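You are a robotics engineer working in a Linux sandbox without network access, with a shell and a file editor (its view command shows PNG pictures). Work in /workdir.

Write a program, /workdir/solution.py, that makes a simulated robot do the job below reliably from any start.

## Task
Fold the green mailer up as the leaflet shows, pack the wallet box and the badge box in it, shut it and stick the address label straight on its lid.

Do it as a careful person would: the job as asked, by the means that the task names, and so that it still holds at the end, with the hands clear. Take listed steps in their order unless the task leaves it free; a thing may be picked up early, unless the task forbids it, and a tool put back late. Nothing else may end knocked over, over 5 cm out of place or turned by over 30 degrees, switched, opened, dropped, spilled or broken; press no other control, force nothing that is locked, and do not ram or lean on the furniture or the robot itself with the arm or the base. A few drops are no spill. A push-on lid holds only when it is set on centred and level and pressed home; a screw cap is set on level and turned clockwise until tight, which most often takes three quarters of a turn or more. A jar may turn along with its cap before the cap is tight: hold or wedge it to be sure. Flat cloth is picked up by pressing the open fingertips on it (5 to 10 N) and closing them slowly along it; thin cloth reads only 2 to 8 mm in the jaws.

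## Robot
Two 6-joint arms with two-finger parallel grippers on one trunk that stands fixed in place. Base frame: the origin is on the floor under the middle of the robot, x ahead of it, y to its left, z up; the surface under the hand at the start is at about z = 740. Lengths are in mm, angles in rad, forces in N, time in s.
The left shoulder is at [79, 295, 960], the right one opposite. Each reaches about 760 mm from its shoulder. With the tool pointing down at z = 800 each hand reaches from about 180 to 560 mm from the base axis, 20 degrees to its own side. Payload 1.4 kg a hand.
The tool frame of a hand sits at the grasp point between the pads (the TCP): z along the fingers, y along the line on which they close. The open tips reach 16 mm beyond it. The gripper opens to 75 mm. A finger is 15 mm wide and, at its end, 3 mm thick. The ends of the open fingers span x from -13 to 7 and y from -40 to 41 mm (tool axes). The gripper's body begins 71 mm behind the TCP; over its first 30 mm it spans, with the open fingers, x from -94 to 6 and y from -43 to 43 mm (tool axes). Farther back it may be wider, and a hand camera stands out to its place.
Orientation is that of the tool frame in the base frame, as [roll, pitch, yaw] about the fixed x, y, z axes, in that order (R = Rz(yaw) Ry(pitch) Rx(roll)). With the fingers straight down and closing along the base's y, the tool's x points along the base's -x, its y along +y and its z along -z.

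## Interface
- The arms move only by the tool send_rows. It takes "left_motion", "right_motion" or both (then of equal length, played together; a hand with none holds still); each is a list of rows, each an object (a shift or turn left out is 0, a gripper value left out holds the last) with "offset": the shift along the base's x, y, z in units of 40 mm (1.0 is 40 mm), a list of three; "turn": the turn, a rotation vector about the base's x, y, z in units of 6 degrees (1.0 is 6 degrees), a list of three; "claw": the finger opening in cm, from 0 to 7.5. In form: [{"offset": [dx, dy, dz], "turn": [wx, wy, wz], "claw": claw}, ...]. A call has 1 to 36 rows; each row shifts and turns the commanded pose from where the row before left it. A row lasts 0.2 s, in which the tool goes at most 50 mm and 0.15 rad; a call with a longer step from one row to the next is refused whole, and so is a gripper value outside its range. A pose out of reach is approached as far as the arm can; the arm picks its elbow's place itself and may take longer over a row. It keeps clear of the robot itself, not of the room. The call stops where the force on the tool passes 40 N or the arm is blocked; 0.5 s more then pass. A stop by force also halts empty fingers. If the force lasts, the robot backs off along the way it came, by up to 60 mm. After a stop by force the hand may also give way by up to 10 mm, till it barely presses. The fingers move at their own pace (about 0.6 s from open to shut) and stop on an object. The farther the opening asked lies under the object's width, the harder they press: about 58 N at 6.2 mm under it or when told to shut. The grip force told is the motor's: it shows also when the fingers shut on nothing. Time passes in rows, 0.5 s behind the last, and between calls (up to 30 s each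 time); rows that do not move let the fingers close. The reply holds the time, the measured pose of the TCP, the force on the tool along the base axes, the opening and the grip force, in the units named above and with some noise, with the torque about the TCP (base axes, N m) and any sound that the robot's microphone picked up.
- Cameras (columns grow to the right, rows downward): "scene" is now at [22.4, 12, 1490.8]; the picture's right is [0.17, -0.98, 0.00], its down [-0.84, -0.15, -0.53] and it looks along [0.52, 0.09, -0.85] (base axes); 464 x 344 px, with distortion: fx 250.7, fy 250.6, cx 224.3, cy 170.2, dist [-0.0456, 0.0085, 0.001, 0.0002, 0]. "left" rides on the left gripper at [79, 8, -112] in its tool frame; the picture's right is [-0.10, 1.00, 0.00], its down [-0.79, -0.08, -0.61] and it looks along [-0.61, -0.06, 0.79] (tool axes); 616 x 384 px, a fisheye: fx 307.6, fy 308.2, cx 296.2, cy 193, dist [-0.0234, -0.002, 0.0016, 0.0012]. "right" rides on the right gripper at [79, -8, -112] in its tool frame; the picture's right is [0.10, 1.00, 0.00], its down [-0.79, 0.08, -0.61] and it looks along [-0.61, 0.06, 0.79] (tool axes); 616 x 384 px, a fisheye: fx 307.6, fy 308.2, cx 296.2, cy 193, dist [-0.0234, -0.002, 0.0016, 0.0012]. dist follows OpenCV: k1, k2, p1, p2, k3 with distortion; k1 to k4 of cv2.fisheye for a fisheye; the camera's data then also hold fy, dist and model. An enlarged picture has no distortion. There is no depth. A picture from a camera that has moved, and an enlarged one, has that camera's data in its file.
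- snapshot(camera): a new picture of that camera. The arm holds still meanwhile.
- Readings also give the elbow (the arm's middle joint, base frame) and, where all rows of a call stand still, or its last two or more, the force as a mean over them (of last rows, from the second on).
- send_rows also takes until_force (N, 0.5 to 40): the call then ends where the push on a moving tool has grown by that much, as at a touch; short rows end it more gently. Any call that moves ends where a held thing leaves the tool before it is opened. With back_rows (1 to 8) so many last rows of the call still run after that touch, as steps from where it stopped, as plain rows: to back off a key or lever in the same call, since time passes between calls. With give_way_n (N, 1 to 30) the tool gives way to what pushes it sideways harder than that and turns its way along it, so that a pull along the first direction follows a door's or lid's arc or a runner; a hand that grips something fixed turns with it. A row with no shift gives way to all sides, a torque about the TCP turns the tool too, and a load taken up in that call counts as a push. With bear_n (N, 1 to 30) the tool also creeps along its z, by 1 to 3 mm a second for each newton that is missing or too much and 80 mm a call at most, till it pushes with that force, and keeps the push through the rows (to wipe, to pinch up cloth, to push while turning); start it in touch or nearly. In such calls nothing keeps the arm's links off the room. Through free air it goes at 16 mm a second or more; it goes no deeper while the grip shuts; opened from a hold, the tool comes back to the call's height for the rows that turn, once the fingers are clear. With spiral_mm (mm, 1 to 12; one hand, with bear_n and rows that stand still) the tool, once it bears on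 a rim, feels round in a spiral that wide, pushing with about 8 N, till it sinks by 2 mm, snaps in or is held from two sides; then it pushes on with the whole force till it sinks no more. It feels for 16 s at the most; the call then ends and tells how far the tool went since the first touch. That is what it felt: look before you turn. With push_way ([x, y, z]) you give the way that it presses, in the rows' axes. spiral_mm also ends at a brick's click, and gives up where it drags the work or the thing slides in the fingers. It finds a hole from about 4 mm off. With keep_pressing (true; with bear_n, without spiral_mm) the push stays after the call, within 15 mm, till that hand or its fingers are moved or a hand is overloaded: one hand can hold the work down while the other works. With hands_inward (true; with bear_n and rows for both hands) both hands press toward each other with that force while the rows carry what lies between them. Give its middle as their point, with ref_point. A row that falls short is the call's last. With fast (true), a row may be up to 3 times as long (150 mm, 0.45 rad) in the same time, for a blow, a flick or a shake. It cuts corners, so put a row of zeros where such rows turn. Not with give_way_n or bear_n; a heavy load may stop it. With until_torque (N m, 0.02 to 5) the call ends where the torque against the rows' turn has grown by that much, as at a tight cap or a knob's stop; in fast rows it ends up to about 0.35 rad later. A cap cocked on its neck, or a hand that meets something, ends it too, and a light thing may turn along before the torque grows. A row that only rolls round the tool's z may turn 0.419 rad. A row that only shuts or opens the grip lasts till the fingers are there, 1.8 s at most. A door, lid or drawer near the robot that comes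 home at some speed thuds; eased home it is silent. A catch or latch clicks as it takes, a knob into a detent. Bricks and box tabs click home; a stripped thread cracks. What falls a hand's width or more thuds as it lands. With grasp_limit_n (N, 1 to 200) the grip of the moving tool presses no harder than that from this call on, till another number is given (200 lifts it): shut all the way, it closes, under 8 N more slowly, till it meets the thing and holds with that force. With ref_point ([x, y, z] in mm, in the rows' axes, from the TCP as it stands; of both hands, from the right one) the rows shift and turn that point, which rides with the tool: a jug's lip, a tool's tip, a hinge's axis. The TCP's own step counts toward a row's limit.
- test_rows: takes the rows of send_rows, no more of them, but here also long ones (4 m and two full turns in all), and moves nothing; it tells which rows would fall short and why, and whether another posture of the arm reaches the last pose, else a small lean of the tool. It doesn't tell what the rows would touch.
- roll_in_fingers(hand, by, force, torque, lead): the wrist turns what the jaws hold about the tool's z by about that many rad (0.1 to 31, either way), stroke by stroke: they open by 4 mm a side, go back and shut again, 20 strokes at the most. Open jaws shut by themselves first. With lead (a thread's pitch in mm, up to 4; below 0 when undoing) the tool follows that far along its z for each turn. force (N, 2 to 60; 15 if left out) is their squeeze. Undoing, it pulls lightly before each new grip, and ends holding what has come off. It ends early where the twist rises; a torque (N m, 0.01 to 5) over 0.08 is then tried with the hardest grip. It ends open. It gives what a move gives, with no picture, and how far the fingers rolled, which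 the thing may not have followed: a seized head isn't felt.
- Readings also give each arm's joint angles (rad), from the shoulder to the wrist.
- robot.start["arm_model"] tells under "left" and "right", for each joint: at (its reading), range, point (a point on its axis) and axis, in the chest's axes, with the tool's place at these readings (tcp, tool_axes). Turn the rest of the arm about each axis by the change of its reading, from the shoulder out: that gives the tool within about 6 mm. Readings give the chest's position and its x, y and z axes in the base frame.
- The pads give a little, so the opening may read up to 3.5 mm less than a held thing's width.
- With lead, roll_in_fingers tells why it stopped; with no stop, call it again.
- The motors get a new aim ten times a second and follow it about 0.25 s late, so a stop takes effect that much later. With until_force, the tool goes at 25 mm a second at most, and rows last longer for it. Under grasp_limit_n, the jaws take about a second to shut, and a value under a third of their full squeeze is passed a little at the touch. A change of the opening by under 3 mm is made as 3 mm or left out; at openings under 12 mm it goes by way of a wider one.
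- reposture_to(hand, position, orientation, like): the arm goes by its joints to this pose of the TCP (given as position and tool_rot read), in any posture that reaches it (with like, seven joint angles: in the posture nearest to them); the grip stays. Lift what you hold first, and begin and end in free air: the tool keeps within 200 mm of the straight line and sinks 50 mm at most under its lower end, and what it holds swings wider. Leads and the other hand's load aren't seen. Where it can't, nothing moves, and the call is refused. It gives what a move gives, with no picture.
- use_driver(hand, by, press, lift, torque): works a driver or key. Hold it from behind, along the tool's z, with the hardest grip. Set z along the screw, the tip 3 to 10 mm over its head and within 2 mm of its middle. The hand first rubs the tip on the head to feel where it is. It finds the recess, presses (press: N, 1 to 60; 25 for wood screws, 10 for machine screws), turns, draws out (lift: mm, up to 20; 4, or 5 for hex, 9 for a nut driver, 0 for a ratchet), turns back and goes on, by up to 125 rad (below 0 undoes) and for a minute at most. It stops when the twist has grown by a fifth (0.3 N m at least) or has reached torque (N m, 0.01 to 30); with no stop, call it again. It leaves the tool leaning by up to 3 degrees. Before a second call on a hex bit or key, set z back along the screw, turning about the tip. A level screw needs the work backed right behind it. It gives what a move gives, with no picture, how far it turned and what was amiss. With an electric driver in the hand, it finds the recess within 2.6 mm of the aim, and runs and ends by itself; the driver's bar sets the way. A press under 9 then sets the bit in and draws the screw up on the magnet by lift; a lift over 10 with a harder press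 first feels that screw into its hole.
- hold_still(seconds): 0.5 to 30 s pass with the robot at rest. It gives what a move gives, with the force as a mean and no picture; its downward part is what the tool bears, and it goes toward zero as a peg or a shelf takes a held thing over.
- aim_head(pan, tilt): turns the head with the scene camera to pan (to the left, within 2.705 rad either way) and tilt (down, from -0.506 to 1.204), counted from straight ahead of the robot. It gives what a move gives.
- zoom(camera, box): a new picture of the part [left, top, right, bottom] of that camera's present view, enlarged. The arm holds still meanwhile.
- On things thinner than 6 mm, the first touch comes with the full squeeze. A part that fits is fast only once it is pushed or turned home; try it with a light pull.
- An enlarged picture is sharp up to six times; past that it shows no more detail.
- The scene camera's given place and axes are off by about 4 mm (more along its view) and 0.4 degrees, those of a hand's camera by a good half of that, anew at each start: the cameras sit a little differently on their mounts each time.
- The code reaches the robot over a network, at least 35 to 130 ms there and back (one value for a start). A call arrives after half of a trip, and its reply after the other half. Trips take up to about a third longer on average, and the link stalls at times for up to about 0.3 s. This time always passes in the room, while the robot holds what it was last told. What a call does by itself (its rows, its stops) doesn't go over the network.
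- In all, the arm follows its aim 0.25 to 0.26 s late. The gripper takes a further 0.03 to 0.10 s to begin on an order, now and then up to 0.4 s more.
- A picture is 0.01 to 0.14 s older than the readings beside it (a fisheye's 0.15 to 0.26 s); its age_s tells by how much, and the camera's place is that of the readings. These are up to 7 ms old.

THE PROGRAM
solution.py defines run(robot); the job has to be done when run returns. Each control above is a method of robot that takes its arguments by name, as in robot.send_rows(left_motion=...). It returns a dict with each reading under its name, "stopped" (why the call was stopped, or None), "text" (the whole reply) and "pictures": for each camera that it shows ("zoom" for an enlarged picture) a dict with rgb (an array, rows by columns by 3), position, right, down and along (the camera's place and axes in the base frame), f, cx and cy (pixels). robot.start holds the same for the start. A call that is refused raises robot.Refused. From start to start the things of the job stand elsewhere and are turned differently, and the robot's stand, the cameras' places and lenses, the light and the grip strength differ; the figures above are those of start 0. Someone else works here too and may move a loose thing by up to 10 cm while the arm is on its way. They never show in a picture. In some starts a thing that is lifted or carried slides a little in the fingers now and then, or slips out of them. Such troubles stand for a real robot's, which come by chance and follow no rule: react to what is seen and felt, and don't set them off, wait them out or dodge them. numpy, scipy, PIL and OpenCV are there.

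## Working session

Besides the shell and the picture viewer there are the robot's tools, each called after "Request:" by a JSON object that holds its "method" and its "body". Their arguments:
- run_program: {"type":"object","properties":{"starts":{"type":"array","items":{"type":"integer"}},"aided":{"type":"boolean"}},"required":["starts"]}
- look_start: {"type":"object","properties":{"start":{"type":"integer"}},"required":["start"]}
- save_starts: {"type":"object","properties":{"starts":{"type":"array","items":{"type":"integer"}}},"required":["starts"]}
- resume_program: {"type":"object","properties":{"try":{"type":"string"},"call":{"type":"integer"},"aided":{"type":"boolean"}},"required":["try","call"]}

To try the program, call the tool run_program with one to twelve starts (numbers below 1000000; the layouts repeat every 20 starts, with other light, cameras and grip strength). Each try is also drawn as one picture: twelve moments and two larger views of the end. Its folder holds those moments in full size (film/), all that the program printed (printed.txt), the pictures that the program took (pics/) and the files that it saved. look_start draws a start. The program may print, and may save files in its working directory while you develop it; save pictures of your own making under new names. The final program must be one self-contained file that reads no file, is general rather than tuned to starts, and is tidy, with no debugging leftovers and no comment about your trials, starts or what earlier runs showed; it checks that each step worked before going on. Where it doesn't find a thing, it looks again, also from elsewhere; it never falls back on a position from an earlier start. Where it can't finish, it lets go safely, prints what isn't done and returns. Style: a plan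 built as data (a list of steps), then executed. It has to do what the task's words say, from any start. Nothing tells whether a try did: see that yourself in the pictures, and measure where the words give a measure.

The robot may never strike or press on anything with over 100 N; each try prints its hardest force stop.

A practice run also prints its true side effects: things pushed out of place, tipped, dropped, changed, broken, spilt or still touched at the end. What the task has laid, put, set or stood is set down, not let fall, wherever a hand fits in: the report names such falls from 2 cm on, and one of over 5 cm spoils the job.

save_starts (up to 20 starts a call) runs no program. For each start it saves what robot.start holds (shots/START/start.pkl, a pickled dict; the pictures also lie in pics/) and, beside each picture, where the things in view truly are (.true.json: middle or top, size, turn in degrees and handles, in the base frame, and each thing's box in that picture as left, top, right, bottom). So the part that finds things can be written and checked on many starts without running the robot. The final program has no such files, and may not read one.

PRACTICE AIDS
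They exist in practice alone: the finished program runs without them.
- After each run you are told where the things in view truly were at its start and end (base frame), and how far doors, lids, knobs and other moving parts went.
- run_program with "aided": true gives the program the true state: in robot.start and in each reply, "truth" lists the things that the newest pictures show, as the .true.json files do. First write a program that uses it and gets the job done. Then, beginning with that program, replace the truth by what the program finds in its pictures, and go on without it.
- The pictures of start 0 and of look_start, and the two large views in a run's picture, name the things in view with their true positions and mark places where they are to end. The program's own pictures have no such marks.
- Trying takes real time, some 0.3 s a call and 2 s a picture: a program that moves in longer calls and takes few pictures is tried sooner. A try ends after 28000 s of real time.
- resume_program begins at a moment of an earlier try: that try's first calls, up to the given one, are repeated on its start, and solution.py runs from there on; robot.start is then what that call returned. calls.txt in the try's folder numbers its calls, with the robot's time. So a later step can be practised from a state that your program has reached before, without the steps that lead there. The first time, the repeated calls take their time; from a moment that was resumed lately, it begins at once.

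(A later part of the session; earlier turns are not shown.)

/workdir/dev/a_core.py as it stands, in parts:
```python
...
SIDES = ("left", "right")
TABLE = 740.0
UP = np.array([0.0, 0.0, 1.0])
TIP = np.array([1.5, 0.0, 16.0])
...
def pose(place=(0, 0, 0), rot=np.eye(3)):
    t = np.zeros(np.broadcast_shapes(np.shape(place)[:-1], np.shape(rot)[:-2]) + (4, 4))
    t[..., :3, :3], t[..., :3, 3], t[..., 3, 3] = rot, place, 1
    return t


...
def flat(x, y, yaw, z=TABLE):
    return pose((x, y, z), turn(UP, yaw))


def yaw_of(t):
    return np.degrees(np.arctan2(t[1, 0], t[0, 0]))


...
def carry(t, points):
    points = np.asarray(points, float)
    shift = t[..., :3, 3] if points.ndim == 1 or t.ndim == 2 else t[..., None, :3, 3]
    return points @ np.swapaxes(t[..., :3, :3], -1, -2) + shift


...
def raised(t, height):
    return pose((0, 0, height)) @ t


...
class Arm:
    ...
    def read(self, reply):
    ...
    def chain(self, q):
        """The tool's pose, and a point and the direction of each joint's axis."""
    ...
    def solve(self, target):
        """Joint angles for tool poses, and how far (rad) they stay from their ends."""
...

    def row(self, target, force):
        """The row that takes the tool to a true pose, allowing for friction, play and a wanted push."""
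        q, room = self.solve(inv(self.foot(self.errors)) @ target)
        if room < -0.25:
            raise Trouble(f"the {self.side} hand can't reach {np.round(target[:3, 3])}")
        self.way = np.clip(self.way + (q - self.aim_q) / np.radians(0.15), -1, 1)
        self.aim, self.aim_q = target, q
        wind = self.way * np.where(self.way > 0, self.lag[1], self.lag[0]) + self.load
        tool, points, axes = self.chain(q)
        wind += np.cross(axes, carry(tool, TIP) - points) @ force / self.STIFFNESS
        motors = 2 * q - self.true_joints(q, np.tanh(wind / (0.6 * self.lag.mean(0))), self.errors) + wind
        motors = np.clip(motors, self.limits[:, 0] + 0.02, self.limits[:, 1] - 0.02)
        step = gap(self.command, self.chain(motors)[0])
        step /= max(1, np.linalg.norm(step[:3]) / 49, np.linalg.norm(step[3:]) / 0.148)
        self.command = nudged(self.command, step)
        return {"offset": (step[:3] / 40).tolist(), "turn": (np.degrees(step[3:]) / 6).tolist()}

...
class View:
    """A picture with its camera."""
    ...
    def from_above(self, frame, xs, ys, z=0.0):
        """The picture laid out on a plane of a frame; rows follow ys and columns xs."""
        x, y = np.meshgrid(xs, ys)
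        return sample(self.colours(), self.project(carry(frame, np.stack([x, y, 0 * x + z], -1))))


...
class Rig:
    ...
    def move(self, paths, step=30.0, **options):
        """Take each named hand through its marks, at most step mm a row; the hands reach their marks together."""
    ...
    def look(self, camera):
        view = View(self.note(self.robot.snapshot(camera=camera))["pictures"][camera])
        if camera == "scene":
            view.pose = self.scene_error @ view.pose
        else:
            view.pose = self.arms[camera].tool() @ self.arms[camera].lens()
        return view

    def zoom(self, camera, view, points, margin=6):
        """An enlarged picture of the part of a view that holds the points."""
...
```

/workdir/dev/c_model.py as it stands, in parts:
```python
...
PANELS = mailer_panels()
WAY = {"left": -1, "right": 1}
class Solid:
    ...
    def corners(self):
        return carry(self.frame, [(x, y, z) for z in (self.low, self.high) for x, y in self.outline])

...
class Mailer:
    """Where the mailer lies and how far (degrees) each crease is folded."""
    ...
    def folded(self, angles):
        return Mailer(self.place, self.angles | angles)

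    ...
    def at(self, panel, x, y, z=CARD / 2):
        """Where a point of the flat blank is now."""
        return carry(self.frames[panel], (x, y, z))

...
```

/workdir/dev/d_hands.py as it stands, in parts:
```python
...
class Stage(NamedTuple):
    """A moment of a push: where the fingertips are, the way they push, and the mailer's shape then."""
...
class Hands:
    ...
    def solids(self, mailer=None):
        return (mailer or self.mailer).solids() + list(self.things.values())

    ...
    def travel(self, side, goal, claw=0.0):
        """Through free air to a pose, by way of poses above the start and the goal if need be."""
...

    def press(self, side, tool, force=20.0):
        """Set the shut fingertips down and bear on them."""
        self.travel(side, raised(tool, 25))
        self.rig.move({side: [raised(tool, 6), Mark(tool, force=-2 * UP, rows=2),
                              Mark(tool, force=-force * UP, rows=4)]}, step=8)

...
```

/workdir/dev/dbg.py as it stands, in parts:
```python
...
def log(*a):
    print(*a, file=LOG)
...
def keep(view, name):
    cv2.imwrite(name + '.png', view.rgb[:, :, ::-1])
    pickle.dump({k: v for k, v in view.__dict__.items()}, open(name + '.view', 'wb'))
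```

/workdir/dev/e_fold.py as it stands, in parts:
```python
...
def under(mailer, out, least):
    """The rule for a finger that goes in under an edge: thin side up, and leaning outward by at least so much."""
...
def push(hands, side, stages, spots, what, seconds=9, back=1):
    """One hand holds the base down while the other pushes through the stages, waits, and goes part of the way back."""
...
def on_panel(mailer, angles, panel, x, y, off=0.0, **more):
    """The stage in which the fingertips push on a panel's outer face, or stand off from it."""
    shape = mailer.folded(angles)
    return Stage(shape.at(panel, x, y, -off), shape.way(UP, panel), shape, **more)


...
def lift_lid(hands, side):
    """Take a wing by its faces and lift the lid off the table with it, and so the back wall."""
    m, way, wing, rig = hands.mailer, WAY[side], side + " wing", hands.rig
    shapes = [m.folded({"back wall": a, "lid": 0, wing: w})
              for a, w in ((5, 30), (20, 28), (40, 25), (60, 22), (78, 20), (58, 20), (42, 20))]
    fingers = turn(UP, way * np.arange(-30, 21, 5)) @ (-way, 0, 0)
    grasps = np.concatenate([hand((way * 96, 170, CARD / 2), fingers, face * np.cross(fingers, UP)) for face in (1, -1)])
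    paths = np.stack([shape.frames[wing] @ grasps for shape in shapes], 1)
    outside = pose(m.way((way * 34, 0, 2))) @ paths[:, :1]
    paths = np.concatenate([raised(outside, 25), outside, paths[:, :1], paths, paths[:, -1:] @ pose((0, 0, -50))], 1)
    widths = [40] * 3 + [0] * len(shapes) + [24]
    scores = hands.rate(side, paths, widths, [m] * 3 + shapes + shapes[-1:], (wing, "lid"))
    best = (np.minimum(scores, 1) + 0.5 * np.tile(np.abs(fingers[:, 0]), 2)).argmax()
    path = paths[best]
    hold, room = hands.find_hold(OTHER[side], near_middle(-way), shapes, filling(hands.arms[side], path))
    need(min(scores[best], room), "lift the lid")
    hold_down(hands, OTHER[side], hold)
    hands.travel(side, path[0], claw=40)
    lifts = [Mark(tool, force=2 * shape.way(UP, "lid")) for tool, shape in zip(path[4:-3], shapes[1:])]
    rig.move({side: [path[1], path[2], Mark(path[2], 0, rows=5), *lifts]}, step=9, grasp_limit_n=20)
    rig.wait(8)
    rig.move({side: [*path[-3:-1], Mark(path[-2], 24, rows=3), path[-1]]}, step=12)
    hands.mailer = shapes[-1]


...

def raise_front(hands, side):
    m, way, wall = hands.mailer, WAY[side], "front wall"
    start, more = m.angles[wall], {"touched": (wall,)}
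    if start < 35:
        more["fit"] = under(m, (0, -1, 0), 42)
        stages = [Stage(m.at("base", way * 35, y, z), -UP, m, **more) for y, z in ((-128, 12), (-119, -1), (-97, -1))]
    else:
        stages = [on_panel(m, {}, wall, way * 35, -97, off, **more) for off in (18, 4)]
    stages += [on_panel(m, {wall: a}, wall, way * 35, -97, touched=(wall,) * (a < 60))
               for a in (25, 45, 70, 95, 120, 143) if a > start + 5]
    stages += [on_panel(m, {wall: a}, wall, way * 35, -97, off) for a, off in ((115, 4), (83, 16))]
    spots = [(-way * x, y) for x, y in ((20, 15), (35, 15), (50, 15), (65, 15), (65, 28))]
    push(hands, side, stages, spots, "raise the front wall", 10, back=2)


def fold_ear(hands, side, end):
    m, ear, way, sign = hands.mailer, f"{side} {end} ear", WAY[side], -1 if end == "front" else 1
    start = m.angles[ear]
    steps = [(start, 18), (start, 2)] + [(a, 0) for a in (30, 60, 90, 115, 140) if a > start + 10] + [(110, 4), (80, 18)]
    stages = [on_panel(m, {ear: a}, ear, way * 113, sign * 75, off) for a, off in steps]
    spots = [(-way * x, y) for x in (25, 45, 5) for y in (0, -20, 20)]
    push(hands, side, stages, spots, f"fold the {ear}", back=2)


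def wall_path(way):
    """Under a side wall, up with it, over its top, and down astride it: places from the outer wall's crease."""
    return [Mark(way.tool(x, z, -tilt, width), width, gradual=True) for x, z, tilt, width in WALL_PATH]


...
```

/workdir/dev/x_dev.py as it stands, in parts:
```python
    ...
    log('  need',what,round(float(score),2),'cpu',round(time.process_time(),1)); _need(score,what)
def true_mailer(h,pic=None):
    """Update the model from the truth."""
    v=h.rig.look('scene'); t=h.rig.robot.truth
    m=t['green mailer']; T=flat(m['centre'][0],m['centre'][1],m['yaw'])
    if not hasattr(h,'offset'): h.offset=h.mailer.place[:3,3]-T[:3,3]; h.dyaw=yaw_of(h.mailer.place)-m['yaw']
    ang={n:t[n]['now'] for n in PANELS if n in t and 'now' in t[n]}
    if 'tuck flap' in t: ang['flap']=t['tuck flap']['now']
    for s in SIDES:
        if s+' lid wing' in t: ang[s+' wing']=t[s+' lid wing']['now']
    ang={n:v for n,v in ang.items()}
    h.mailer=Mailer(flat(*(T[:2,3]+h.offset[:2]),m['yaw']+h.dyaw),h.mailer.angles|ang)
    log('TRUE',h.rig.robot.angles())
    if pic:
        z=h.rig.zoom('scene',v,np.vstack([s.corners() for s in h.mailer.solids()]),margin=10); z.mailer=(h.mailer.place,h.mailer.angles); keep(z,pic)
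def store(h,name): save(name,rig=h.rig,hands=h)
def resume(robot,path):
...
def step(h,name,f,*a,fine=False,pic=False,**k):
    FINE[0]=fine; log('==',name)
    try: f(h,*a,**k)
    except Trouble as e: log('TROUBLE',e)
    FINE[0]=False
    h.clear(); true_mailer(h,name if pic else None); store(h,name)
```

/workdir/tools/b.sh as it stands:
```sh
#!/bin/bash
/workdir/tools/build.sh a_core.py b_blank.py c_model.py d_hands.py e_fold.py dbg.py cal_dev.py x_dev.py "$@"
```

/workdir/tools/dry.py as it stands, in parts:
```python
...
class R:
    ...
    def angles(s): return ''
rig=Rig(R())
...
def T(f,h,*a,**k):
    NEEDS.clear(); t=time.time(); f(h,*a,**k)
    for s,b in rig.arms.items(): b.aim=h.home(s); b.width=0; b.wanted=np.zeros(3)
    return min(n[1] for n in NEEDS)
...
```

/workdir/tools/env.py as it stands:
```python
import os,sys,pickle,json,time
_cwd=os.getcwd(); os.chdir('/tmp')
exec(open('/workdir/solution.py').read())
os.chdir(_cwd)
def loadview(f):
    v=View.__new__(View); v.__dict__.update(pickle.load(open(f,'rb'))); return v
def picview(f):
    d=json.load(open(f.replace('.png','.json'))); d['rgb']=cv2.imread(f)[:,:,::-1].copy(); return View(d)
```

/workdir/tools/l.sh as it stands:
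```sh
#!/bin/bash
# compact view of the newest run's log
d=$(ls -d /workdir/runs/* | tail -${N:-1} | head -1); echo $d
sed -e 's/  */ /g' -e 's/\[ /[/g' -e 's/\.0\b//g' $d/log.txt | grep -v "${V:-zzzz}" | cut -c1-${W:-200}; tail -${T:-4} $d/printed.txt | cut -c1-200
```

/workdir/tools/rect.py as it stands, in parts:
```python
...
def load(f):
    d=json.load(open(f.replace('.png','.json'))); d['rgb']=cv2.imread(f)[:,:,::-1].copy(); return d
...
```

```bash
cd /workdir && python3 - <<'EOF'
s=open('dev/e_fold.py').read()
a=s.index('def raise_front('); b=s.index('def wall_path')
s=s[:a]+'''def raise_front(hands, side):
    """Push the front wall over so far that it stays upright. The finger slices in sideways, or the edge would jam on it."""
    m, way, wall = hands.mailer, WAY[side], "front wall"
    start, more = m.angles[wall], {"touched": (wall,)}
    if start < 35:
        more["fit"] = under(m, (0, -1, 0), 42)
        stages = [Stage(m.at("base", way * x, y, z), UP * 0, m, **more)
                  for x, y, z in ((55, -128, 16), (50, -118, 5), (10, -99, 5))]
    else:
        stages = [on_panel(m, {}, wall, 0, -97, off, **more) for off in (18, 4)]
    stages += [on_panel(m, {wall: a}, wall, -way * x, y, touched=(wall,) * (a < 60))
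               for a, x, y in ((25, 15, -99), (45, 35, -99), (70, 40, -98), (95, 35, -97), (120, 35, -97), (146, 35, -97))
               if a > start + 5]
    stages += [on_panel(m, {wall: a}, wall, -way * 35, -97, off) for a, off in ((115, 4), (83, 16))]
    spots = [(-way * x, y) for x, y in ((35, 15), (50, 15), (65, 15), (65, 28))]
    push(hands, side, stages, spots, "raise the front wall", 10, back=2)


def fold_ear(hands, side, end):
    m, ear, way, sign = hands.mailer, f"{side} {end} ear", WAY[side], -1 if end == "front" else 1
    start = m.angles[ear]
    steps = [(start, 18), (start, 2)] + [(a, 0) for a in (30, 60, 90, 115, 136) if a > start + 10] + [(110, 4), (80, 18)]
    stages = [on_panel(m, {ear: a}, ear, way * 115, sign * 70, off) for a, off in steps]
    spots = [(-way * x, y) for x in (25, 45, 5) for y in (0, -20, 20)]
    push(hands, side, stages, spots, f"fold the {ear}", back=2)


'''+s[b:]
open('dev/e_fold.py','w').write(s)
s=open('dev/d_hands.py').read()
s=s.replace("force=20.0","force=24.0")
open('dev/d_hands.py','w').write(s)
EOF
cat > dev/e20.py <<'EOF'
def run(robot):
    h=resume(robot,'036_start14/f0'); h.mailer=h.mailer.folded({'back wall':74,'lid':0,'front wall':14})
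    step(h,'front',raise_front,'left',fine=True)
    if h.mailer.angles['front wall']<60: return
    for s in SIDES:
        for e in ('front','back'): step(h,s[0]+e[0],fold_ear,s,e,pic=e=='back')
EOF
python3 - <<'EOF'
s=open('/workdir/dev/x_dev.py').read()
s=s.replace("    v=h.rig.look('scene'); t=h.rig.robot.truth","    v=h.rig.look('scene'); t=h.rig.robot.truth\n    z=h.rig.zoom('scene',v,np.vstack([s.corners() for s in h.mailer.solids()]),margin=10)")
s=s.replace("        z=h.rig.zoom('scene',v,np.vstack([s.corners() for s in h.mailer.solids()]),margin=10); z.mailer","        z.mailer")
s=s.replace("true_mailer(h,name if pic else None)","true_mailer(h,name)")
open('/workdir/dev/x_dev.py','w').write(s)
EOF
tools/b.sh e20.py; python3 tools/dry.py "
VERB[0]=True; T(raise_front,H(431,31,-91,left_wing=20,back_wall=74,front_wall=14),'left'); VERB[0]=False
for x in (400,440):
  print(x,[[T(fold_ear,H(x,25,-90,left_wing=20,back_wall=75,front_wall=80),s,e) for e in ('front','back')] for s in SIDES])"
```

```text
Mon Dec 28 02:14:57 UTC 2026
   0 lean50 az-51 table#6:0.60 robot#11:0.89 fit [1.]
   1 lean40 az-81 robot#11:0.72 table#-13:2.39 fit [0.7]
   2 lean40 az-81 robot#11:1.63 table#-13:2.39 fit [0.7]
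   3 lean40 az-81 robot#11:1.74 right front ear#-9:2.24 fit None
   4 lean40 az-81 right front ear#-13:1.68 robot#11:2.13 fit None
   5 lean50 az-82 robot#11:1.29 front wall#-43:1.54 fit None
   6 lean50 az-82 front wall#-44:2.02 robot#11:2.33 fit None
   7 lean50 az-82 front wall#-44:2.13 right front ear#-36:2.90 fit None
   8 lean50 az-82 front wall#-21:1.91 table#6:2.50 fit None
   9 lean50 az-82 robot#11:2.96 front wall#-36:3.14 fit None
   10 lean50 az-82 robot#11:1.03 J5:3.51 fit None
   hold 0.63 [35. 15.  4.] lean10 az18 flap#16:0.63 flap#16:0.63
   hold 0.95 [65. 28.  8.] lean50 az-4 right wing#0:0.98 right wing#0:0.98
   0 lean50 az-51 table#6:0.60 robot#11:0.89 fit [1.]
   1 lean40 az-81 robot#11:0.72 table#-13:2.39 fit [0.7]
   2 lean40 az-99 robot#11:1.46 table#-6:2.96 fit [0.7]
   3 lean40 az-99 robot#11:1.56 right front ear#-9:3.08 fit None
   4 lean40 az-99 robot#11:2.01 right front ear#-13:2.30 fit None
   5 lean50 az-113 front wall#-43:1.37 robot#11:1.37 fit None
   6 lean50 az-113 robot#17:2.12 front wall#-43:2.78 fit None
   7 lean50 az-113 other:1.84 robot#17:2.59 fit None
   8 lean50 az-113 other:1.05 robot#17:2.85 fit None
   9 lean50 az-113 other:2.24 robot#17:2.45 fit None
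   10 lean50 az-113 robot#11:1.09 J3:3.59 fit None
400 [[0.78, 0.52], [0.78, 0.99]]
440 [[1.14, 0.46], [0.78, 0.46]]
```

Request:
{"method": "resume_program", "body": {"try": "036_start14", "call": 127, "aided": true}}

```text
start 14: the program ran to its end; ended at 332 s after 7 calls; force stops 0; side effects: none; picture: runs/039_start14/film.png
truly, at the start (base frame, mm): green mailer middle [406.0, 57.0, 741.0], turned -88.0 degrees; wallet box middle [450.0, 349.0, 749.0], turned -94.0 degrees; green mailer inside top [410.0, 58.0, 743.0], turned -88.0 degrees; badge box middle [563.0, 351.0, 748.0], turned -160.0 degrees; address label middle [511.0, -311.0, 815.0], turned -75.0 degrees; green mailer right front ear middle [331.0, -48.0, 741.0], turned to -0.0 degrees (shut 90.0, open 0.0); green mailer front wall middle [326.0, 54.0, 741.0], turned to 0.0 degrees (shut 90.0, open 0.0); green mailer right outer wall middle [410.0, -56.0, 741.0], turned to -0.0 degrees (shut 90.0, open 0.0); green mailer right wall top middle [412.0, -88.0, 741.0], turned to -0.0 degrees (shut 90.0, open 0.0); green mailer right inner wall middle [413.0, -120.0, 741.0], turned to -0.0 degrees (shut 90.0, open 0.0); green mailer right back ear middle [490.0, -42.0, 741.0], turned to 0.0 degrees (shut 90.0, open 0.0); green mailer left front ear middle [323.0, 157.0, 741.0], turned to -0.0 degrees (shut 90.0, open 0.0); green mailer back wall middle [487.0, 60.0, 741.0], turned to -0.0 degrees (shut 90.0, open 0.0); green mailer left outer wall middle [402.0, 170.0, 741.0], turned to -0.0 degrees (shut 90.0, open 0.0); green mailer left wall top middle [401.0, 203.0, 741.0], turned to -0.0 degrees (shut 90.0, open 0.0); green mailer right lid wing middle [570.0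, -30.0, 741.0], turned to 0.0 degrees (shut 90.0, open 0.0)
truly, at the end (base frame, mm): green mailer middle [431.0, 30.0, 741.0], turned -91.0 degrees; wallet box middle [450.0, 349.0, 749.0], turned -94.0 degrees; green mailer inside top [435.0, 30.0, 743.0], turned -91.0 degrees; badge box middle [563.0, 351.0, 748.0], turned -160.0 degrees; address label middle [511.0, -311.0, 815.0], turned -75.0 degrees; label feeder middle [550.0, -301.0, 777.0], turned -75.0 degrees; green mailer left inner wall middle [435.0, 208.0, 742.0], turned to -0.0 degrees (shut 90.0, open 0.0); green mailer left wall top middle [434.0, 176.0, 742.0], turned to 0.1 degrees (shut 90.0, open 0.0); green mailer left front ear middle [355.0, 135.0, 748.0], turned to 0.0 degrees (shut 90.0, open 0.0); green mailer right inner wall middle [427.0, -147.0, 742.0], turned to -0.0 degrees (shut 90.0, open 0.0); green mailer left lid wing middle [501.0, 117.0, 850.0], turned to 41.4 degrees (shut 90.0, open 0.0); green mailer left outer wall middle [434.0, 143.0, 741.0], turned to -0.0 degrees (shut 90.0, open 0.0); green mailer right wall top middle [428.0, -115.0, 742.0], turned to 0.5 degrees (shut 90.0, open 0.0); green mailer left back ear middle [493.0, 131.0, 768.0], turned to -1.4 degrees (shut 90.0, open 0.0); green mailer right front ear middle [350.0, -70.0, 749.0], turned to 1.3 degrees (shut 90.0, open 0.0); green mailer right outer wall middle [429.0, -83.0, 742.0], turned to 0.0 degrees (shut 90.0, open 0.0)
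truly, parts that move: green mailer right front ear turns from 90 (shut) to 0 (open) degrees: -0 at the start, -0 to 1.3 on the way, 1.3 at the end; green mailer front wall turns from 90 (shut) to 0 (open) degrees: 0 at the start, 0 to 14.1 on the way, 14.1 at the end; green mailer right outer wall turns from 90 (shut) to 0 (open) degrees: -0 at the start, -0 to -0 on the way, 0 at the end; green mailer right wall top turns from 90 (shut) to 0 (open) degrees: -0 at the start, -0 to 0.5 on the way, 0.5 at the end; green mailer right inner wall turns from 90 (shut) to 0 (open) degrees: -0 at the start, -0 to -0 on the way, -0 at the end; green mailer right back ear turns from 90 (shut) to 0 (open) degrees: 0 at the start, -1.4 to 0 on the way, -1.4 at the end; green mailer left front ear turns from 90 (shut) to 0 (open) degrees: -0 at the start, -0 to -0 on the way, 0 at the end; green mailer back wall turns from 90 (shut) to 0 (open) degrees: -0 at the start, -0 to 74 on the way, 74 at the end
```

```bash
cd /workdir && W=150 tools/l.sh
```

```text
/workdir/runs/039_start14
== front
 need raise the front wall 0.6 cpu 1.7
 ! 129 ['stopped in row 9 (right hand): the arm was blocked (hand on something outside); the commanded pose is now the measured one']
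TROUBLE a move was cut short: stopped in row 9 (right hand): the arm was blocked (hand on something outside); the commanded pose is now the measured o
130 clear r 98,15,11 m-13,14,19 f0,-1,4 w0 BW=74 FW=14 LBE=-1 M=[431,30,741]-91 RBE=-1 RFE=1 RWT=0 t0
131 trave r 451,-140,209 m-10,9,11 f0,1,9 w0 LLW=41
TRUE LBE=-1.4 LLW=41.4 RFE=1.3 RWT=0.5 M=[431, 30, 741] -91 t0
saved front at call 134
```

```bash
cd /workdir && grep -h "blocked" runs/*/log.txt | cut -c1-120 | sort | uniq -c | head; python3 tools/dry.py "
h=H(431,31,-91,left_wing=20,back_wall=74,front_wall=14)
got=[]
Hands.press=lambda h,s,t,f=0: got.append(t)
T(raise_front,h,'left'); a=rig.arms['right']
def off(t,F):
    q=a.solve(t)[0]; tool,points,axes=a.chain(q); w=np.cross(axes,carry(tool,TIP)-points)@(-F*UP)/a.STIFFNESS
    d=gap(tool,a.chain(q+w)[0]); return round(np.linalg.norm(d[:3]),1),round(np.linalg.norm(d[3:]),3),np.degrees(w).round()
for F in (20,24): print(off(got[0],F))
print(off(hand((450,-50,743)),24))
"; grep -n "129\|128" runs/039_start14/calls.txt | cut -c1-300
```

```text
      1    ! 129 ['stopped in row 9 (right hand): the arm was blocked (hand on something outside); the commanded pose is now the
      1    ! 159 ['stopped in row 6 (left hand): the arm was blocked (hand on something outside); the commanded pose is now the 
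      1 TROUBLE a move was cut short: stopped in row 9 (right hand): the arm was blocked (hand on something outside); the comman
(np.float64(125.5), np.float64(0.411), array([ 0.,  6.,  4., 11., 10.,  1.]))
(np.float64(149.6), np.float64(0.493), array([ 0.,  8.,  5., 13., 12.,  1.]))
(np.float64(80.2), np.float64(0.113), array([ 0.,  8.,  3., -5.,  3.,  0.]))
61:61 128.8 s send_rows
62:62 129.8 s send_rows
128:128 319.9 s send_rows
129:129 322.8 s send_rows
```

```bash
cd /workdir && python3 - <<'EOF'
s=open('dev/a_core.py').read()
s=s.replace('''    def row(self, target, force):''','''    def strongest(self, target, way):
        """The hardest push at a pose that doesn't wind the joints up so far that the arm counts as blocked."""
        tool, points, axes = self.chain(self.solve(target)[0])
        wind = np.cross(axes, carry(tool, TIP) - points) @ way / self.STIFFNESS
        return min(np.radians(10) / np.abs(wind).max(), 0.36 / np.linalg.norm(wind @ axes))

    def row(self, target, force):''')
open('dev/a_core.py','w').write(s)
s=open('dev/d_hands.py').read()
s=s.replace('''        self.travel(side, raised(tool, 25))
        self.rig.move({side: [raised(tool, 6)''','''        force = min(force, self.arms[side].strongest(tool, -UP))
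        self.travel(side, raised(tool, 25))
        self.rig.move({side: [raised(tool, 6)''')
open('dev/d_hands.py','w').write(s)
EOF
tools/b.sh e20.py
```

```text
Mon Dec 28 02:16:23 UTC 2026
```

Request:
{"method": "resume_program", "body": {"try": "036_start14", "call": 127, "aided": true}}

```text
start 14: the program ran to its end; ended at 370 s after 20 calls; force stops 0; side effects: none; picture: runs/040_start14/film.png
truly, at the start (base frame, mm): green mailer middle [406.0, 57.0, 741.0], turned -88.0 degrees; wallet box middle [450.0, 349.0, 749.0], turned -94.0 degrees; green mailer inside top [410.0, 58.0, 743.0], turned -88.0 degrees; badge box middle [563.0, 351.0, 748.0], turned -160.0 degrees; address label middle [511.0, -311.0, 815.0], turned -75.0 degrees; green mailer right front ear middle [331.0, -48.0, 741.0], turned to -0.0 degrees (shut 90.0, open 0.0); green mailer front wall middle [326.0, 54.0, 741.0], turned to 0.0 degrees (shut 90.0, open 0.0); green mailer right outer wall middle [410.0, -56.0, 741.0], turned to -0.0 degrees (shut 90.0, open 0.0); green mailer right wall top middle [412.0, -88.0, 741.0], turned to -0.0 degrees (shut 90.0, open 0.0); green mailer right inner wall middle [413.0, -120.0, 741.0], turned to -0.0 degrees (shut 90.0, open 0.0); green mailer right back ear middle [490.0, -42.0, 741.0], turned to 0.0 degrees (shut 90.0, open 0.0); green mailer left front ear middle [323.0, 157.0, 741.0], turned to -0.0 degrees (shut 90.0, open 0.0); green mailer back wall middle [487.0, 60.0, 741.0], turned to -0.0 degrees (shut 90.0, open 0.0); green mailer left outer wall middle [402.0, 170.0, 741.0], turned to -0.0 degrees (shut 90.0, open 0.0); green mailer left wall top middle [401.0, 203.0, 741.0], turned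 to -0.0 degrees (shut 90.0, open 0.0); green mailer right lid wing middle [570.0, -30.0, 741.0], turned to 0.0 degrees (shut 90.0, open 0.0)
truly, at the end (base frame, mm): green mailer middle [431.0, 29.0, 741.0], turned -90.0 degrees; wallet box middle [450.0, 349.0, 749.0], turned -94.0 degrees; green mailer inside top [435.0, 29.0, 743.0], turned -90.0 degrees; badge box middle [563.0, 351.0, 748.0], turned -160.0 degrees; address label middle [511.0, -311.0, 815.0], turned -75.0 degrees; label feeder middle [550.0, -301.0, 777.0], turned -75.0 degrees; green mailer left inner wall middle [430.0, 207.0, 742.0], turned to -0.0 degrees (shut 90.0, open 0.0); green mailer left wall top middle [430.0, 175.0, 742.0], turned to 0.1 degrees (shut 90.0, open 0.0); green mailer left front ear middle [352.0, 131.0, 749.0], turned to 0.0 degrees (shut 90.0, open 0.0); green mailer right inner wall middle [432.0, -149.0, 742.0], turned to -0.0 degrees (shut 90.0, open 0.0); green mailer left lid wing middle [499.0, 117.0, 850.0], turned to 41.3 degrees (shut 90.0, open 0.0); green mailer left outer wall middle [430.0, 142.0, 742.0], turned to 0.0 degrees (shut 90.0, open 0.0); green mailer right wall top middle [432.0, -117.0, 742.0], turned to 0.5 degrees (shut 90.0, open 0.0); green mailer left back ear middle [490.0, 132.0, 768.0], turned to -1.4 degrees (shut 90.0, open 0.0); green mailer right front ear middle [353.0, -74.0, 750.0], turned to 1.2 degrees (shut 90.0, open 0.0); green mailer right outer wall middle [432.0, -84.0, 742.0], turned to 0.0 degrees (shut 90.0, open 0.0)
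truly, parts that move: green mailer right front ear turns from 90 (shut) to 0 (open) degrees: -0 at the start, -0 to 1.3 on the way, 1.2 at the end; green mailer front wall turns from 90 (shut) to 0 (open) degrees: 0 at the start, 0 to 16.2 on the way, 15.6 at the end; green mailer right outer wall turns from 90 (shut) to 0 (open) degrees: -0 at the start, -0 to -0 on the way, 0 at the end; green mailer right wall top turns from 90 (shut) to 0 (open) degrees: -0 at the start, -0 to 0.5 on the way, 0.5 at the end; green mailer right inner wall turns from 90 (shut) to 0 (open) degrees: -0 at the start, -0 to -0 on the way, -0 at the end; green mailer right back ear turns from 90 (shut) to 0 (open) degrees: 0 at the start, -1.4 to 0 on the way, -1.4 at the end; green mailer left front ear turns from 90 (shut) to 0 (open) degrees: -0 at the start, -0 to -0 on the way, 0 at the end; green mailer back wall turns from 90 (shut) to 0 (open) degrees: -0 at the start, -0 to 74 on the way, 73.9 at the end
```

```bash
cd /workdir && W=150 tools/l.sh
```

```text
/workdir/runs/040_start14
== front
 need raise the front wall 0.6 cpu 1.7
131 push l -50,-119,4 m0,1,1 f0,0,0 w0 BW=74 FW=14 M=[431,31,741]-91 RBE=-1 RFE=1 RWT=0 t0
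132 push l -24,-109,1 m14,10,4 f1,3,-3 w0 
133 push l 0,-101,14 m15,5,3 f1,2,-1 w0 BW=73 FW=16 M=[433,30,741]-91
134 push l 29,-88,31 m6,-1,0 f1,2,-1 w0 FW=15 M=[431,29,741]-90
135 push l 39,-67,48 m1,-5,-5 f0,0,0 w0 
136 push l 38,-47,53 m-3,-4,-6 f0,1,0 w0 
137 push l 36,-29,44 m-1,-2,-1 f0,1,-1 w0 
138 push l 34,-17,26 m1,1,4 f0,1,-1 w0 
140 push l 35,-39,47 m0,0,-1 f0,0,0 w0 
141 push l 34,-78,44 m1,1,0 f0,0,0 w0 
144 clear r 89,22,18 m1,1,3 f1,0,2 w0 LBE=-1
TRUE LBE=-1.4 LLW=41.3 RFE=1.2 RWT=0.5 M=[431, 29, 741] -90 t0
saved front at call 147
```

```bash
cd /workdir && cat /tmp/lay.py | head -30; cat tools/env.py; cat dev/b_blank.py
```

```text
exec(open('/workdir/tools/env.py').read())
tiles=[]
for s in range(20):
    st=pickle.load(open(f'/workdir/shots/{s}/start.pkl','rb'))
    v=View(st['pictures']['scene'])
    c=3.2
    xs,ys=np.arange(0,900,c),np.arange(-700,700,c)
    im=np.nan_to_num(v.from_above(pose((0,0,TABLE)),xs,ys)).astype(np.uint8).transpose(1,0,2)[::-1,::-1].copy()
    P=lambda p:(int((700-p[1])/c),int((900-p[0])/c))
    T={}
    for cam in ('scene','left','right'):
        d=json.load(open(f'/workdir/shots/{s}/pics/000_{cam}.true.json'))
        for t in (d if isinstance(d,list) else d['things']): T[t['name']]=t
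    def poly(F,pts,col): cv2.polylines(im,[np.array([P(p) for p in carry(F,np.c_[pts,np.zeros(len(pts))])])],True,col,1)
    rect=lambda a,b,o=0:np.array([[-a,-b+o],[a,-b+o],[a,b+o],[-a,b+o]])
    out=[s]
    for n,pts,col in (('green mailer',OUTLINE,(0,255,0)),('wallet box',rect(42,26),(255,0,255)),('badge box',rect(40,22),(255,255,0)),('address label',rect(60,59,40),(255,0,0))):
        if n in T: t=T[n]; poly(flat(*t['centre'][:2],t['yaw']),pts,col); out.append((int(t['centre'][0]),int(t['centre'][1]),int(t['yaw'])))
    print(*out)
    for x in (200,400,600): cv2.line(im,P((x,700)),P((x,-700)),(0,120,255),1)
    cv2.line(im,P((0,0)),P((900,0)),(0,120,255),1)
    cv2.putText(im,str(s),(5,20),0,0.7,(255,255,255),2); tiles.append(im[20:-25])
cv2.imwrite('/tmp/m.png',np.vstack([np.hstack(tiles[i:i+4]) for i in range(0,20,4)])[:,:,::-1])
import os,sys,pickle,json,time
_cwd=os.getcwd(); os.chdir('/tmp')
exec(open('/workdir/solution.py').read())
os.chdir(_cwd)
def loadview(f):
    v=View.__new__(View); v.__dict__.update(pickle.load(open(f,'rb'))); return v
def picview(f):
    d=json.load(open(f.replace('.png','.json'))); d['rgb']=cv2.imread(f)[:,:,::-1].copy(); return View(d)


# ---------------------------------------------------------------- the flat blank

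# The mailer's frame lies on the table under the middle of its base: x to the right, y toward the lid.
HALF_OUTLINE = [(10.5, -110.3), (80.3, -110.3), (80.3, -108.5), (102.5, -107), (127.3, -92.7), (127.3, -58),
                (124, -54.5), (124, -52.7), (143, -52.7), (143, -48.7), (206, -45.7), (206, 45.7), (143, 48.7),
                (143, 52.7), (124, 52.7), (124, 54.5), (127.3, 58), (127.3, 92.7), (102.5, 106.7), (80.3, 108.3),
                (80.3, 110.3), (72.5, 113), (85, 116), (97, 124), (110, 138), (121.7, 155), (121.7, 185.3),
                (72.5, 202.7), (72.5, 210), (67.5, 210), (67.5, 242), (66, 249.7), (61.6, 256.1), (55.2, 260.5),
                (47.5, 262)]
OUTLINE = np.array(HALF_OUTLINE + [(-x, y) for x, y in HALF_OUTLINE[::-1]] + [(-7.4, -102.9), (0, -99.8), (7.4, -102.9)])
CARD = 3.0


def rim(outline, step=4.0, z=CARD):
    """Points along an anticlockwise outline, and the outward direction at each."""
    points, outward = [], []
    for a, b in zip(outline, np.roll(outline, -1, 0)):
        length = np.linalg.norm(b - a)
        if length > 6:
            for t in np.linspace(2, length - 2, int(length / step)) / length:
                points.append([*(a + t * (b - a)), z])
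                outward.append([(b - a)[1] / length, (a - b)[0] / length, 0])
    return np.array(points), np.array(outward)


def card_and_table(view):
    """Soft masks of green card and of bare table."""
    image = view.colours()
    green = np.nan_to_num(greenness(image), nan=0.03)
    masks = green > 0.05, (green < 0.015) & (np.nan_to_num(image.sum(-1)) > 150)
    return [cv2.GaussianBlur(m.astype(np.float32), (0, 0), 1.5) for m in masks]


def spot_blank(view):
    """The rough pose of the flat blank, by sliding and turning its shape over the green on the table."""
    cell = 4.0
    xs, ys = np.arange(-100, 1000, cell), np.arange(-750, 750, cell)
    green = greenness(view.from_above(pose((0, 0, TABLE)), xs, ys))
    votes = np.where(green > 0.05, 1.0, np.where(green < 0.0, -0.7, 0.0)).astype(np.float32)
    best = (0.0, None)
    for yaw in range(-180, 180, 3):
        shape = np.zeros((151, 151), np.uint8)
        corners = OUTLINE @ flat(0, 0, yaw)[:2, :2].T / cell + 75
        cv2.fillPoly(shape, [np.round(corners).astype(np.int32)], 1)
        stamp = shape - 0.7 * (cv2.dilate(shape, np.ones((7, 7))) - shape)
        _, score, _, (col, row) = cv2.minMaxLoc(cv2.matchTemplate(votes, stamp.astype(np.float32), cv2.TM_CCORR))
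        if score / shape.sum() > best[0]:
            best = (score / shape.sum(), flat(xs[col + 75], ys[row + 75], yaw))
    return best[1] if best[0] > 0.55 else None


def across(view, camera, points, outward):
    """Where rim points fall in a picture, and the outward direction across the rim there."""
    at = view.project(points, camera)
    along = view.project(points + np.cross((0, 0, 1), outward), camera) - at
    normal = np.column_stack([along[:, 1], -along[:, 0]]) / (np.linalg.norm(along, axis=1)[:, None] + 1e-9)
    return at, normal * np.sign(((view.project(points + outward, camera) - at) * normal).sum(1))[:, None]


def sight_blank(view, blank, slop):
    """The camera's pose in the flat blank's frame and its covariance, from the blank's outline.

    slop is how far (degrees) the camera may point from where the view has it."""
    points, outward = rim(OUTLINE)
    card, table = card_and_table(view)
    image = view.colours()
    shade = np.ascontiguousarray(image[..., 1] - image[..., 0])
    guess = inv(blank) @ view.pose

    def agreement(camera):
        inner = sample(card, view.project((points - 5 * outward)[None, ::3], camera))
        return np.nansum(inner * sample(table, view.project((points + 5 * outward)[None, ::3], camera)))

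    turns = np.radians(np.arange(-slop, slop + 0.1, 1.0))
    camera = max((guess @ pose(rot=from_vector((a, b, c))) for a in turns for b in turns for c in turns[::2]),
                 key=agreement)
    trust = np.diag([0.003] * 3 + [100] * 3)
    for reach in (14, 10, 7, 5, 3, 3, 3):
        at, normal = across(view, camera, points, outward)
        offsets = np.arange(-reach - 3, reach + 3.01, 0.25)
        lines = at[:, None] + offsets[None, :, None] * normal[:, None]
        profile = sample(shade, lines)
        fall = np.nan_to_num(profile[:, 8:-16] - profile[:, 16:-8])
        fall *= (sample(card, lines)[:, :-24] > 0.6) & (sample(table, lines)[:, 24:] > 0.6)
        peak = fall.argmax(1)
        found = (fall.max(1) > 6) & (peak > 0) & (peak < fall.shape[1] - 1)
        seen = offsets[12:-12][peak]
        probes = np.diag([0.1] * 3 + [0.0005] * 3)
        jac = np.column_stack([((view.project(points, nudged(camera, d)) - at) * normal).sum(1) / d.max()
                               for d in probes])
        step = np.zeros(6)
        for _ in range(8):
            weights = found / (1 + ((seen - jac @ step) / (reach / 5)) ** 2)
            information = jac.T @ (jac * weights[:, None]) + trust
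            step = np.linalg.solve(information, jac.T @ (weights * seen) - trust @ gap(guess, camera))
        camera = nudged(camera, step)
    agreeing = found & (np.abs(seen - jac @ step) < 1.2)
    if agreeing.sum() < 70 or agreeing.sum() < 0.7 * found.sum():
        return None
    return camera, np.linalg.inv(information) * 1.5


def level(t):
    """The pose on the table that is nearest to t."""
    return flat(t[0, 3], t[1, 3], yaw_of(t))


class Calibration:
    """Finds the arms' joint errors, the cameras' mounts and the blank's pose from sightings of the blank."""

    WOBBLE = np.radians([0.1, 0.1, 0.05, 0.18, 0.13, 0.18])

    def __init__(self, rig, blank):
        self.rig, self.blank, self.sightings = rig, blank, []
        self.first_seen = np.r_[blank[:2, 3], yaw_of(blank), TABLE]

    def add(self, side, view):
        arm = self.rig.arms[side]
        first = sum(s[0] is arm for s in self.sightings) < 2
        sighting = sight_blank(view, self.blank, 8 if first else 3)
        if sighting is not None:
            self.sightings.append((arm, arm.q.copy(), arm.slack.copy(), *sighting))
            self.solve()
        return sighting is not None

    def solve(self):
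        arms = list(self.rig.arms.values())
        size = len(Arm.USUAL)
        usual = np.r_[Arm.USUAL, Arm.USUAL, self.first_seen]
        spread = np.r_[Arm.SPREAD, Arm.SPREAD, 4, 4, 0.3, 0.2]
        x = usual.copy()

        def camera(x, arm, q, slack):
            errors = x[size * arms.index(arm):][:size]
            return inv(flat(*x[-4:])) @ arm.true_tool(q, slack, errors) @ arm.lens(errors)

        for _ in range(3):
            information, pull = np.diag(spread ** -2.0), (usual - x) / spread**2
            for arm, q, slack, seen, covariance in self.sightings:
                now, jac = camera(x, arm, q, slack), np.zeros((6, len(x)))
                own = size * arms.index(arm)
                for i in [*range(own, own + size), -4, -3, -2, -1]:
                    probe = np.eye(len(x))[i] * spread[i] * 0.01
                    jac[:, i] = gap(now, camera(x + probe, arm, q, slack)) / probe[i]
                wobble = jac[:, own:own + 6] * self.WOBBLE
                weight = np.linalg.inv(covariance + wobble @ wobble.T + np.diag([0.2] * 3 + [1e-6] * 3))
                information += jac.T @ weight @ jac
                pull += jac.T @ weight @ gap(now, seen)
            x += np.linalg.solve(information, pull)
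        self.blank = flat(*x[-4:])
        for i, arm in enumerate(arms):
            arm.errors = x[size * i:][:size]
            arm.restart()
```

```bash
cd /workdir && cat > /tmp/lay2.py <<'EOF'
exec(open('/workdir/tools/env.py').read())
tiles=[]
for s in range(20):
    st=pickle.load(open(f'/workdir/shots/{s}/start.pkl','rb'))
    v=View(st['pictures']['scene'])
    c=3.2
    xs,ys=np.arange(120,860,c),np.arange(-450,550,c)
    im=np.nan_to_num(v.from_above(pose((0,0,TABLE)),xs,ys)).astype(np.uint8).transpose(1,0,2)[::-1,::-1].copy()
    P=lambda p:(int((550-p[1])/c),int((860-p[0])/c))
    for x in range(200,801,100): cv2.line(im,P((x,550)),P((x,480)),(0,120,255),1); cv2.line(im,P((x,-380)),P((x,-450)),(0,120,255),1)
    for x in (200,300,600,700):
        for y in range(-400,500,40): cv2.circle(im,P((x,y)),1,(255,0,0),-1)
    cv2.putText(im,str(s),(5,20),0,0.7,(255,255,0),2); tiles.append(im)
cv2.imwrite('/tmp/m.png',np.vstack([np.hstack(tiles[i:i+5]) for i in range(0,20,5)])[:,:,::-1])
EOF
python3 /tmp/lay2.py
```

```text
(no output)
```

View /tmp/m.png

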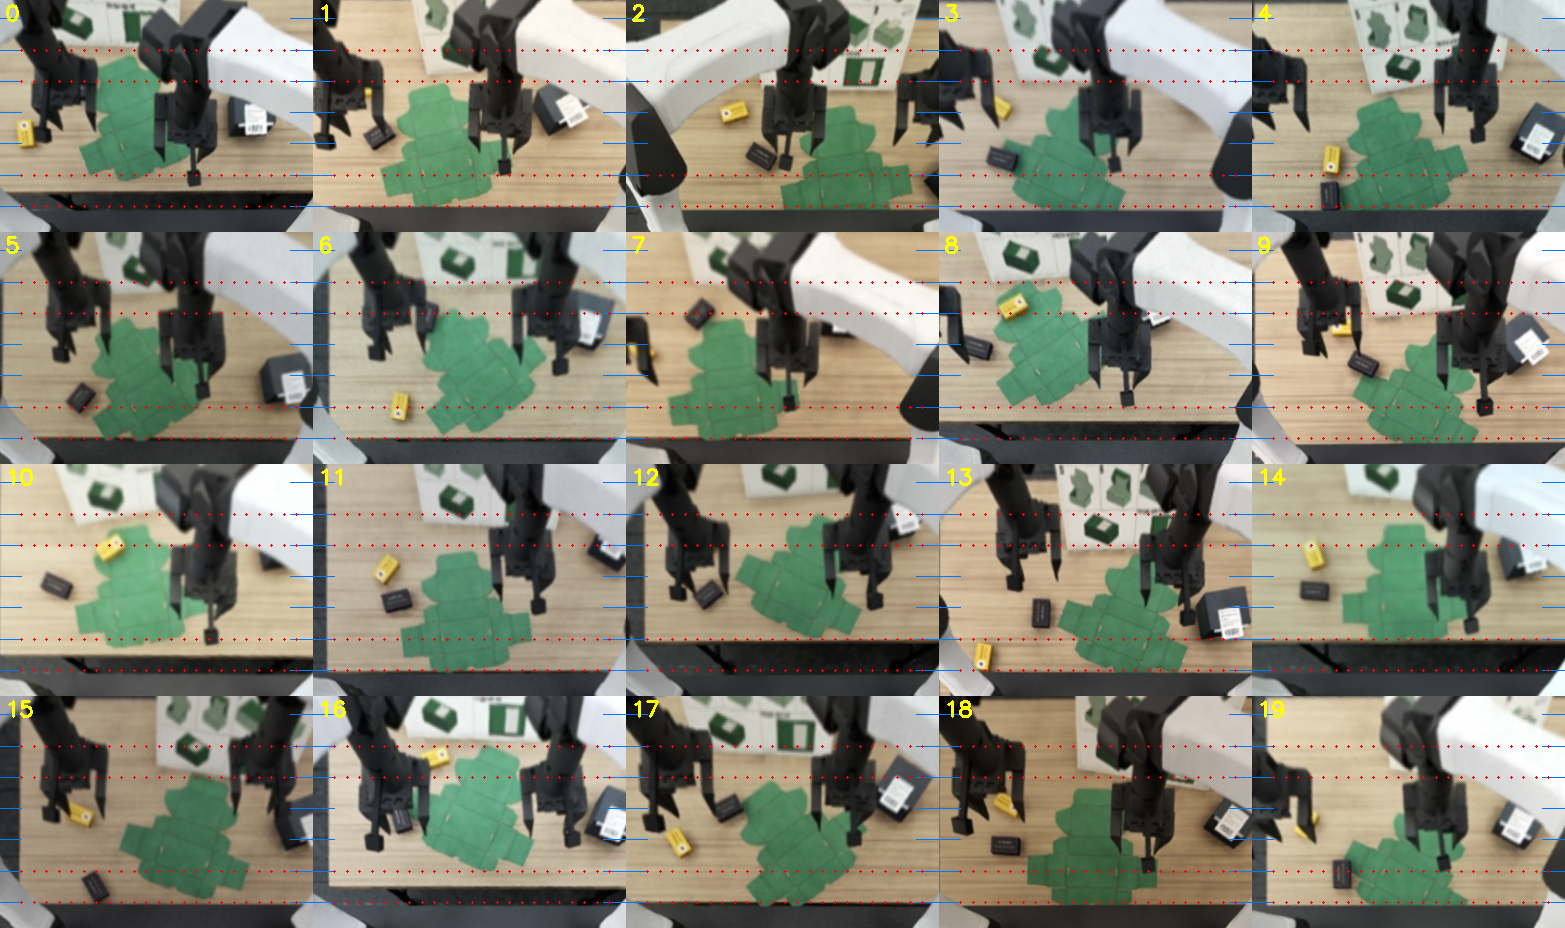

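```bash
cd /workdir && python3 - <<'EOF'
s=open('dev/e_fold.py').read()
s=s.replace("for x, y, z in ((55, -128, 16), (50, -118, 5), (10, -99, 5))]","for x, y, z in ((45, -128, 20), (40, -116, height), (10, -98, height))]")
s=s.replace('''        more["fit"] = under(m, (0, -1, 0), 42)
''','''        more["fit"], height = under(m, (0, -1, 0), 42), max(7.5, start / 2)
''')
s=s.replace("for a, x, y in ((25, 15, -99), (45, 35, -99),","for a, x, y in ((28, 15, -98), (48, 35, -98),")
s=s.replace("(60, 22), (78, 20), (58, 20), (42, 20))","(60, 22), (80, 20), (58, 20), (42, 20))")
open('dev/e_fold.py','w').write(s)
s=open('dev/x_dev.py').read()
a=s.index('def true_mailer'); b=s.index('def store')
s=s[:a]+'''TN={n:n for n in PANELS}|{'flap':'tuck flap','left wing':'left lid wing','right wing':'right lid wing'}
def true_mailer(h,pic=None):
    """Update the model from the truth."""
    R=h.rig.robot; c0=R.calls; v=h.rig.look('scene'); t=R.truth
    def update():
        m=t['green mailer']; T=flat(m['centre'][0],m['centre'][1],m['yaw'])
        if not hasattr(h,'offset'): h.offset=h.mailer.place[:3,3]-T[:3,3]; h.dyaw=yaw_of(h.mailer.place)-m['yaw']
        ang={n:t[TN[n]]['now'] for n in PANELS if 'now' in t.get(TN[n],{}) and t[TN[n]]['call']>c0}
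        h.mailer=Mailer(flat(*(T[:2,3]+h.offset[:2]),m['yaw']+h.dyaw),h.mailer.angles|ang); return ang
    update()
    z=h.rig.zoom('scene',v,np.vstack([s.corners() for s in h.mailer.solids()]),margin=10); ang=update()
    for group in (('front wall',),('back wall',),('lid','flap'),('left wing',),('right wing',),('left front ear','left back ear','left outer wall','left inner wall'),('right front ear','right back ear','right outer wall','right inner wall')):
        miss=[n for n in group if n not in ang and (abs(h.mailer.angles[n])>2 or abs(t.get(TN[n],{}).get('now',0))>2)]
        if miss: h.rig.zoom('scene',v,np.vstack([s.corners() for s in h.mailer.solids() if s.name in miss]),margin=2); ang=update()
    short=lambda n:''.join(w[0] for w in n.split()).upper()
    log('TRUE',' '.join(f"{short(n)}={a:.0f}"+'?'*(n not in ang) for n,a in h.mailer.angles.items() if abs(a)>2),h.mailer.place[:2,3].round(),round(yaw_of(h.mailer.place)))
    if pic: z.mailer=(h.mailer.place,h.mailer.angles); keep(z,pic)
def until(h,name,panel,least,f,*a,tries=3,**k):
    for i in range(tries):
        if h.mailer.angles[panel]>=least: return
        step(h,name+str(i),f,*a,**k)
    if h.mailer.angles[panel]<least: raise SystemExit
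'''+s[b:]
open('dev/x_dev.py','w').write(s)
EOF
cat > dev/e20.py <<'EOF'
def run(robot):
  try:
    h=resume(robot,'023_start14/placed')
    step(h,'drag0',drag,flat(360,25,-80))
    until(h,'fc','front wall',18,lift_edge,'front wall',(-30,30,-45,45),45)
    until(h,'wing','left wing',14,lift_edge,'left wing',(14,),40)
    until(h,'lid','back wall',30,lift_lid,'left')
    until(h,'back','back wall',70,raise_back,'left',fine=True)
    step(h,'drag1',drag,flat(440,25,-90))
    until(h,'front','front wall',70,raise_front,'left',fine=True)
    for s in SIDES:
        for e in ('front','back'): until(h,s[0]+e[0],f'{s} {e} ear',70,fold_ear,s,e,tries=2)
  except SystemExit: log('gave up')
EOF
tools/b.sh e20.py; python3 tools/dry.py "
for x in (300,330,365):
  print(x,[[T(lift_edge,H(x,y,yaw),'front wall',(-30,30,-45,45),45) for y in (-20,25,70)] for yaw in (-90,-80)],[T(lift_edge,H(x,y,-80,front_wall=25),'left wing',(14,),40) for y in (-20,25,70)],[T(lift_lid,H(x,y,-80,front_wall=25,left_wing=20),'left') for y in (-20,25,70)])"
```

```text
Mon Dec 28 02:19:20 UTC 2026
300 [[0.52, 0.52, 0.75], [1.04, 1.1, 1.1]] [1.36, 1.5, 1.5] [1.14, 1.11, 1.03]
330 [[1.22, 1.28, 1.26], [1.14, 1.29, 1.35]] [1.5, 1.5, 1.5] [1.29, 1.27, 1.34]
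365 [[1.48, 1.35, 1.16], [1.5, 1.5, 1.47]] [1.5, 1.19, 1.5] [1.34, 1.22, 1.41]
```

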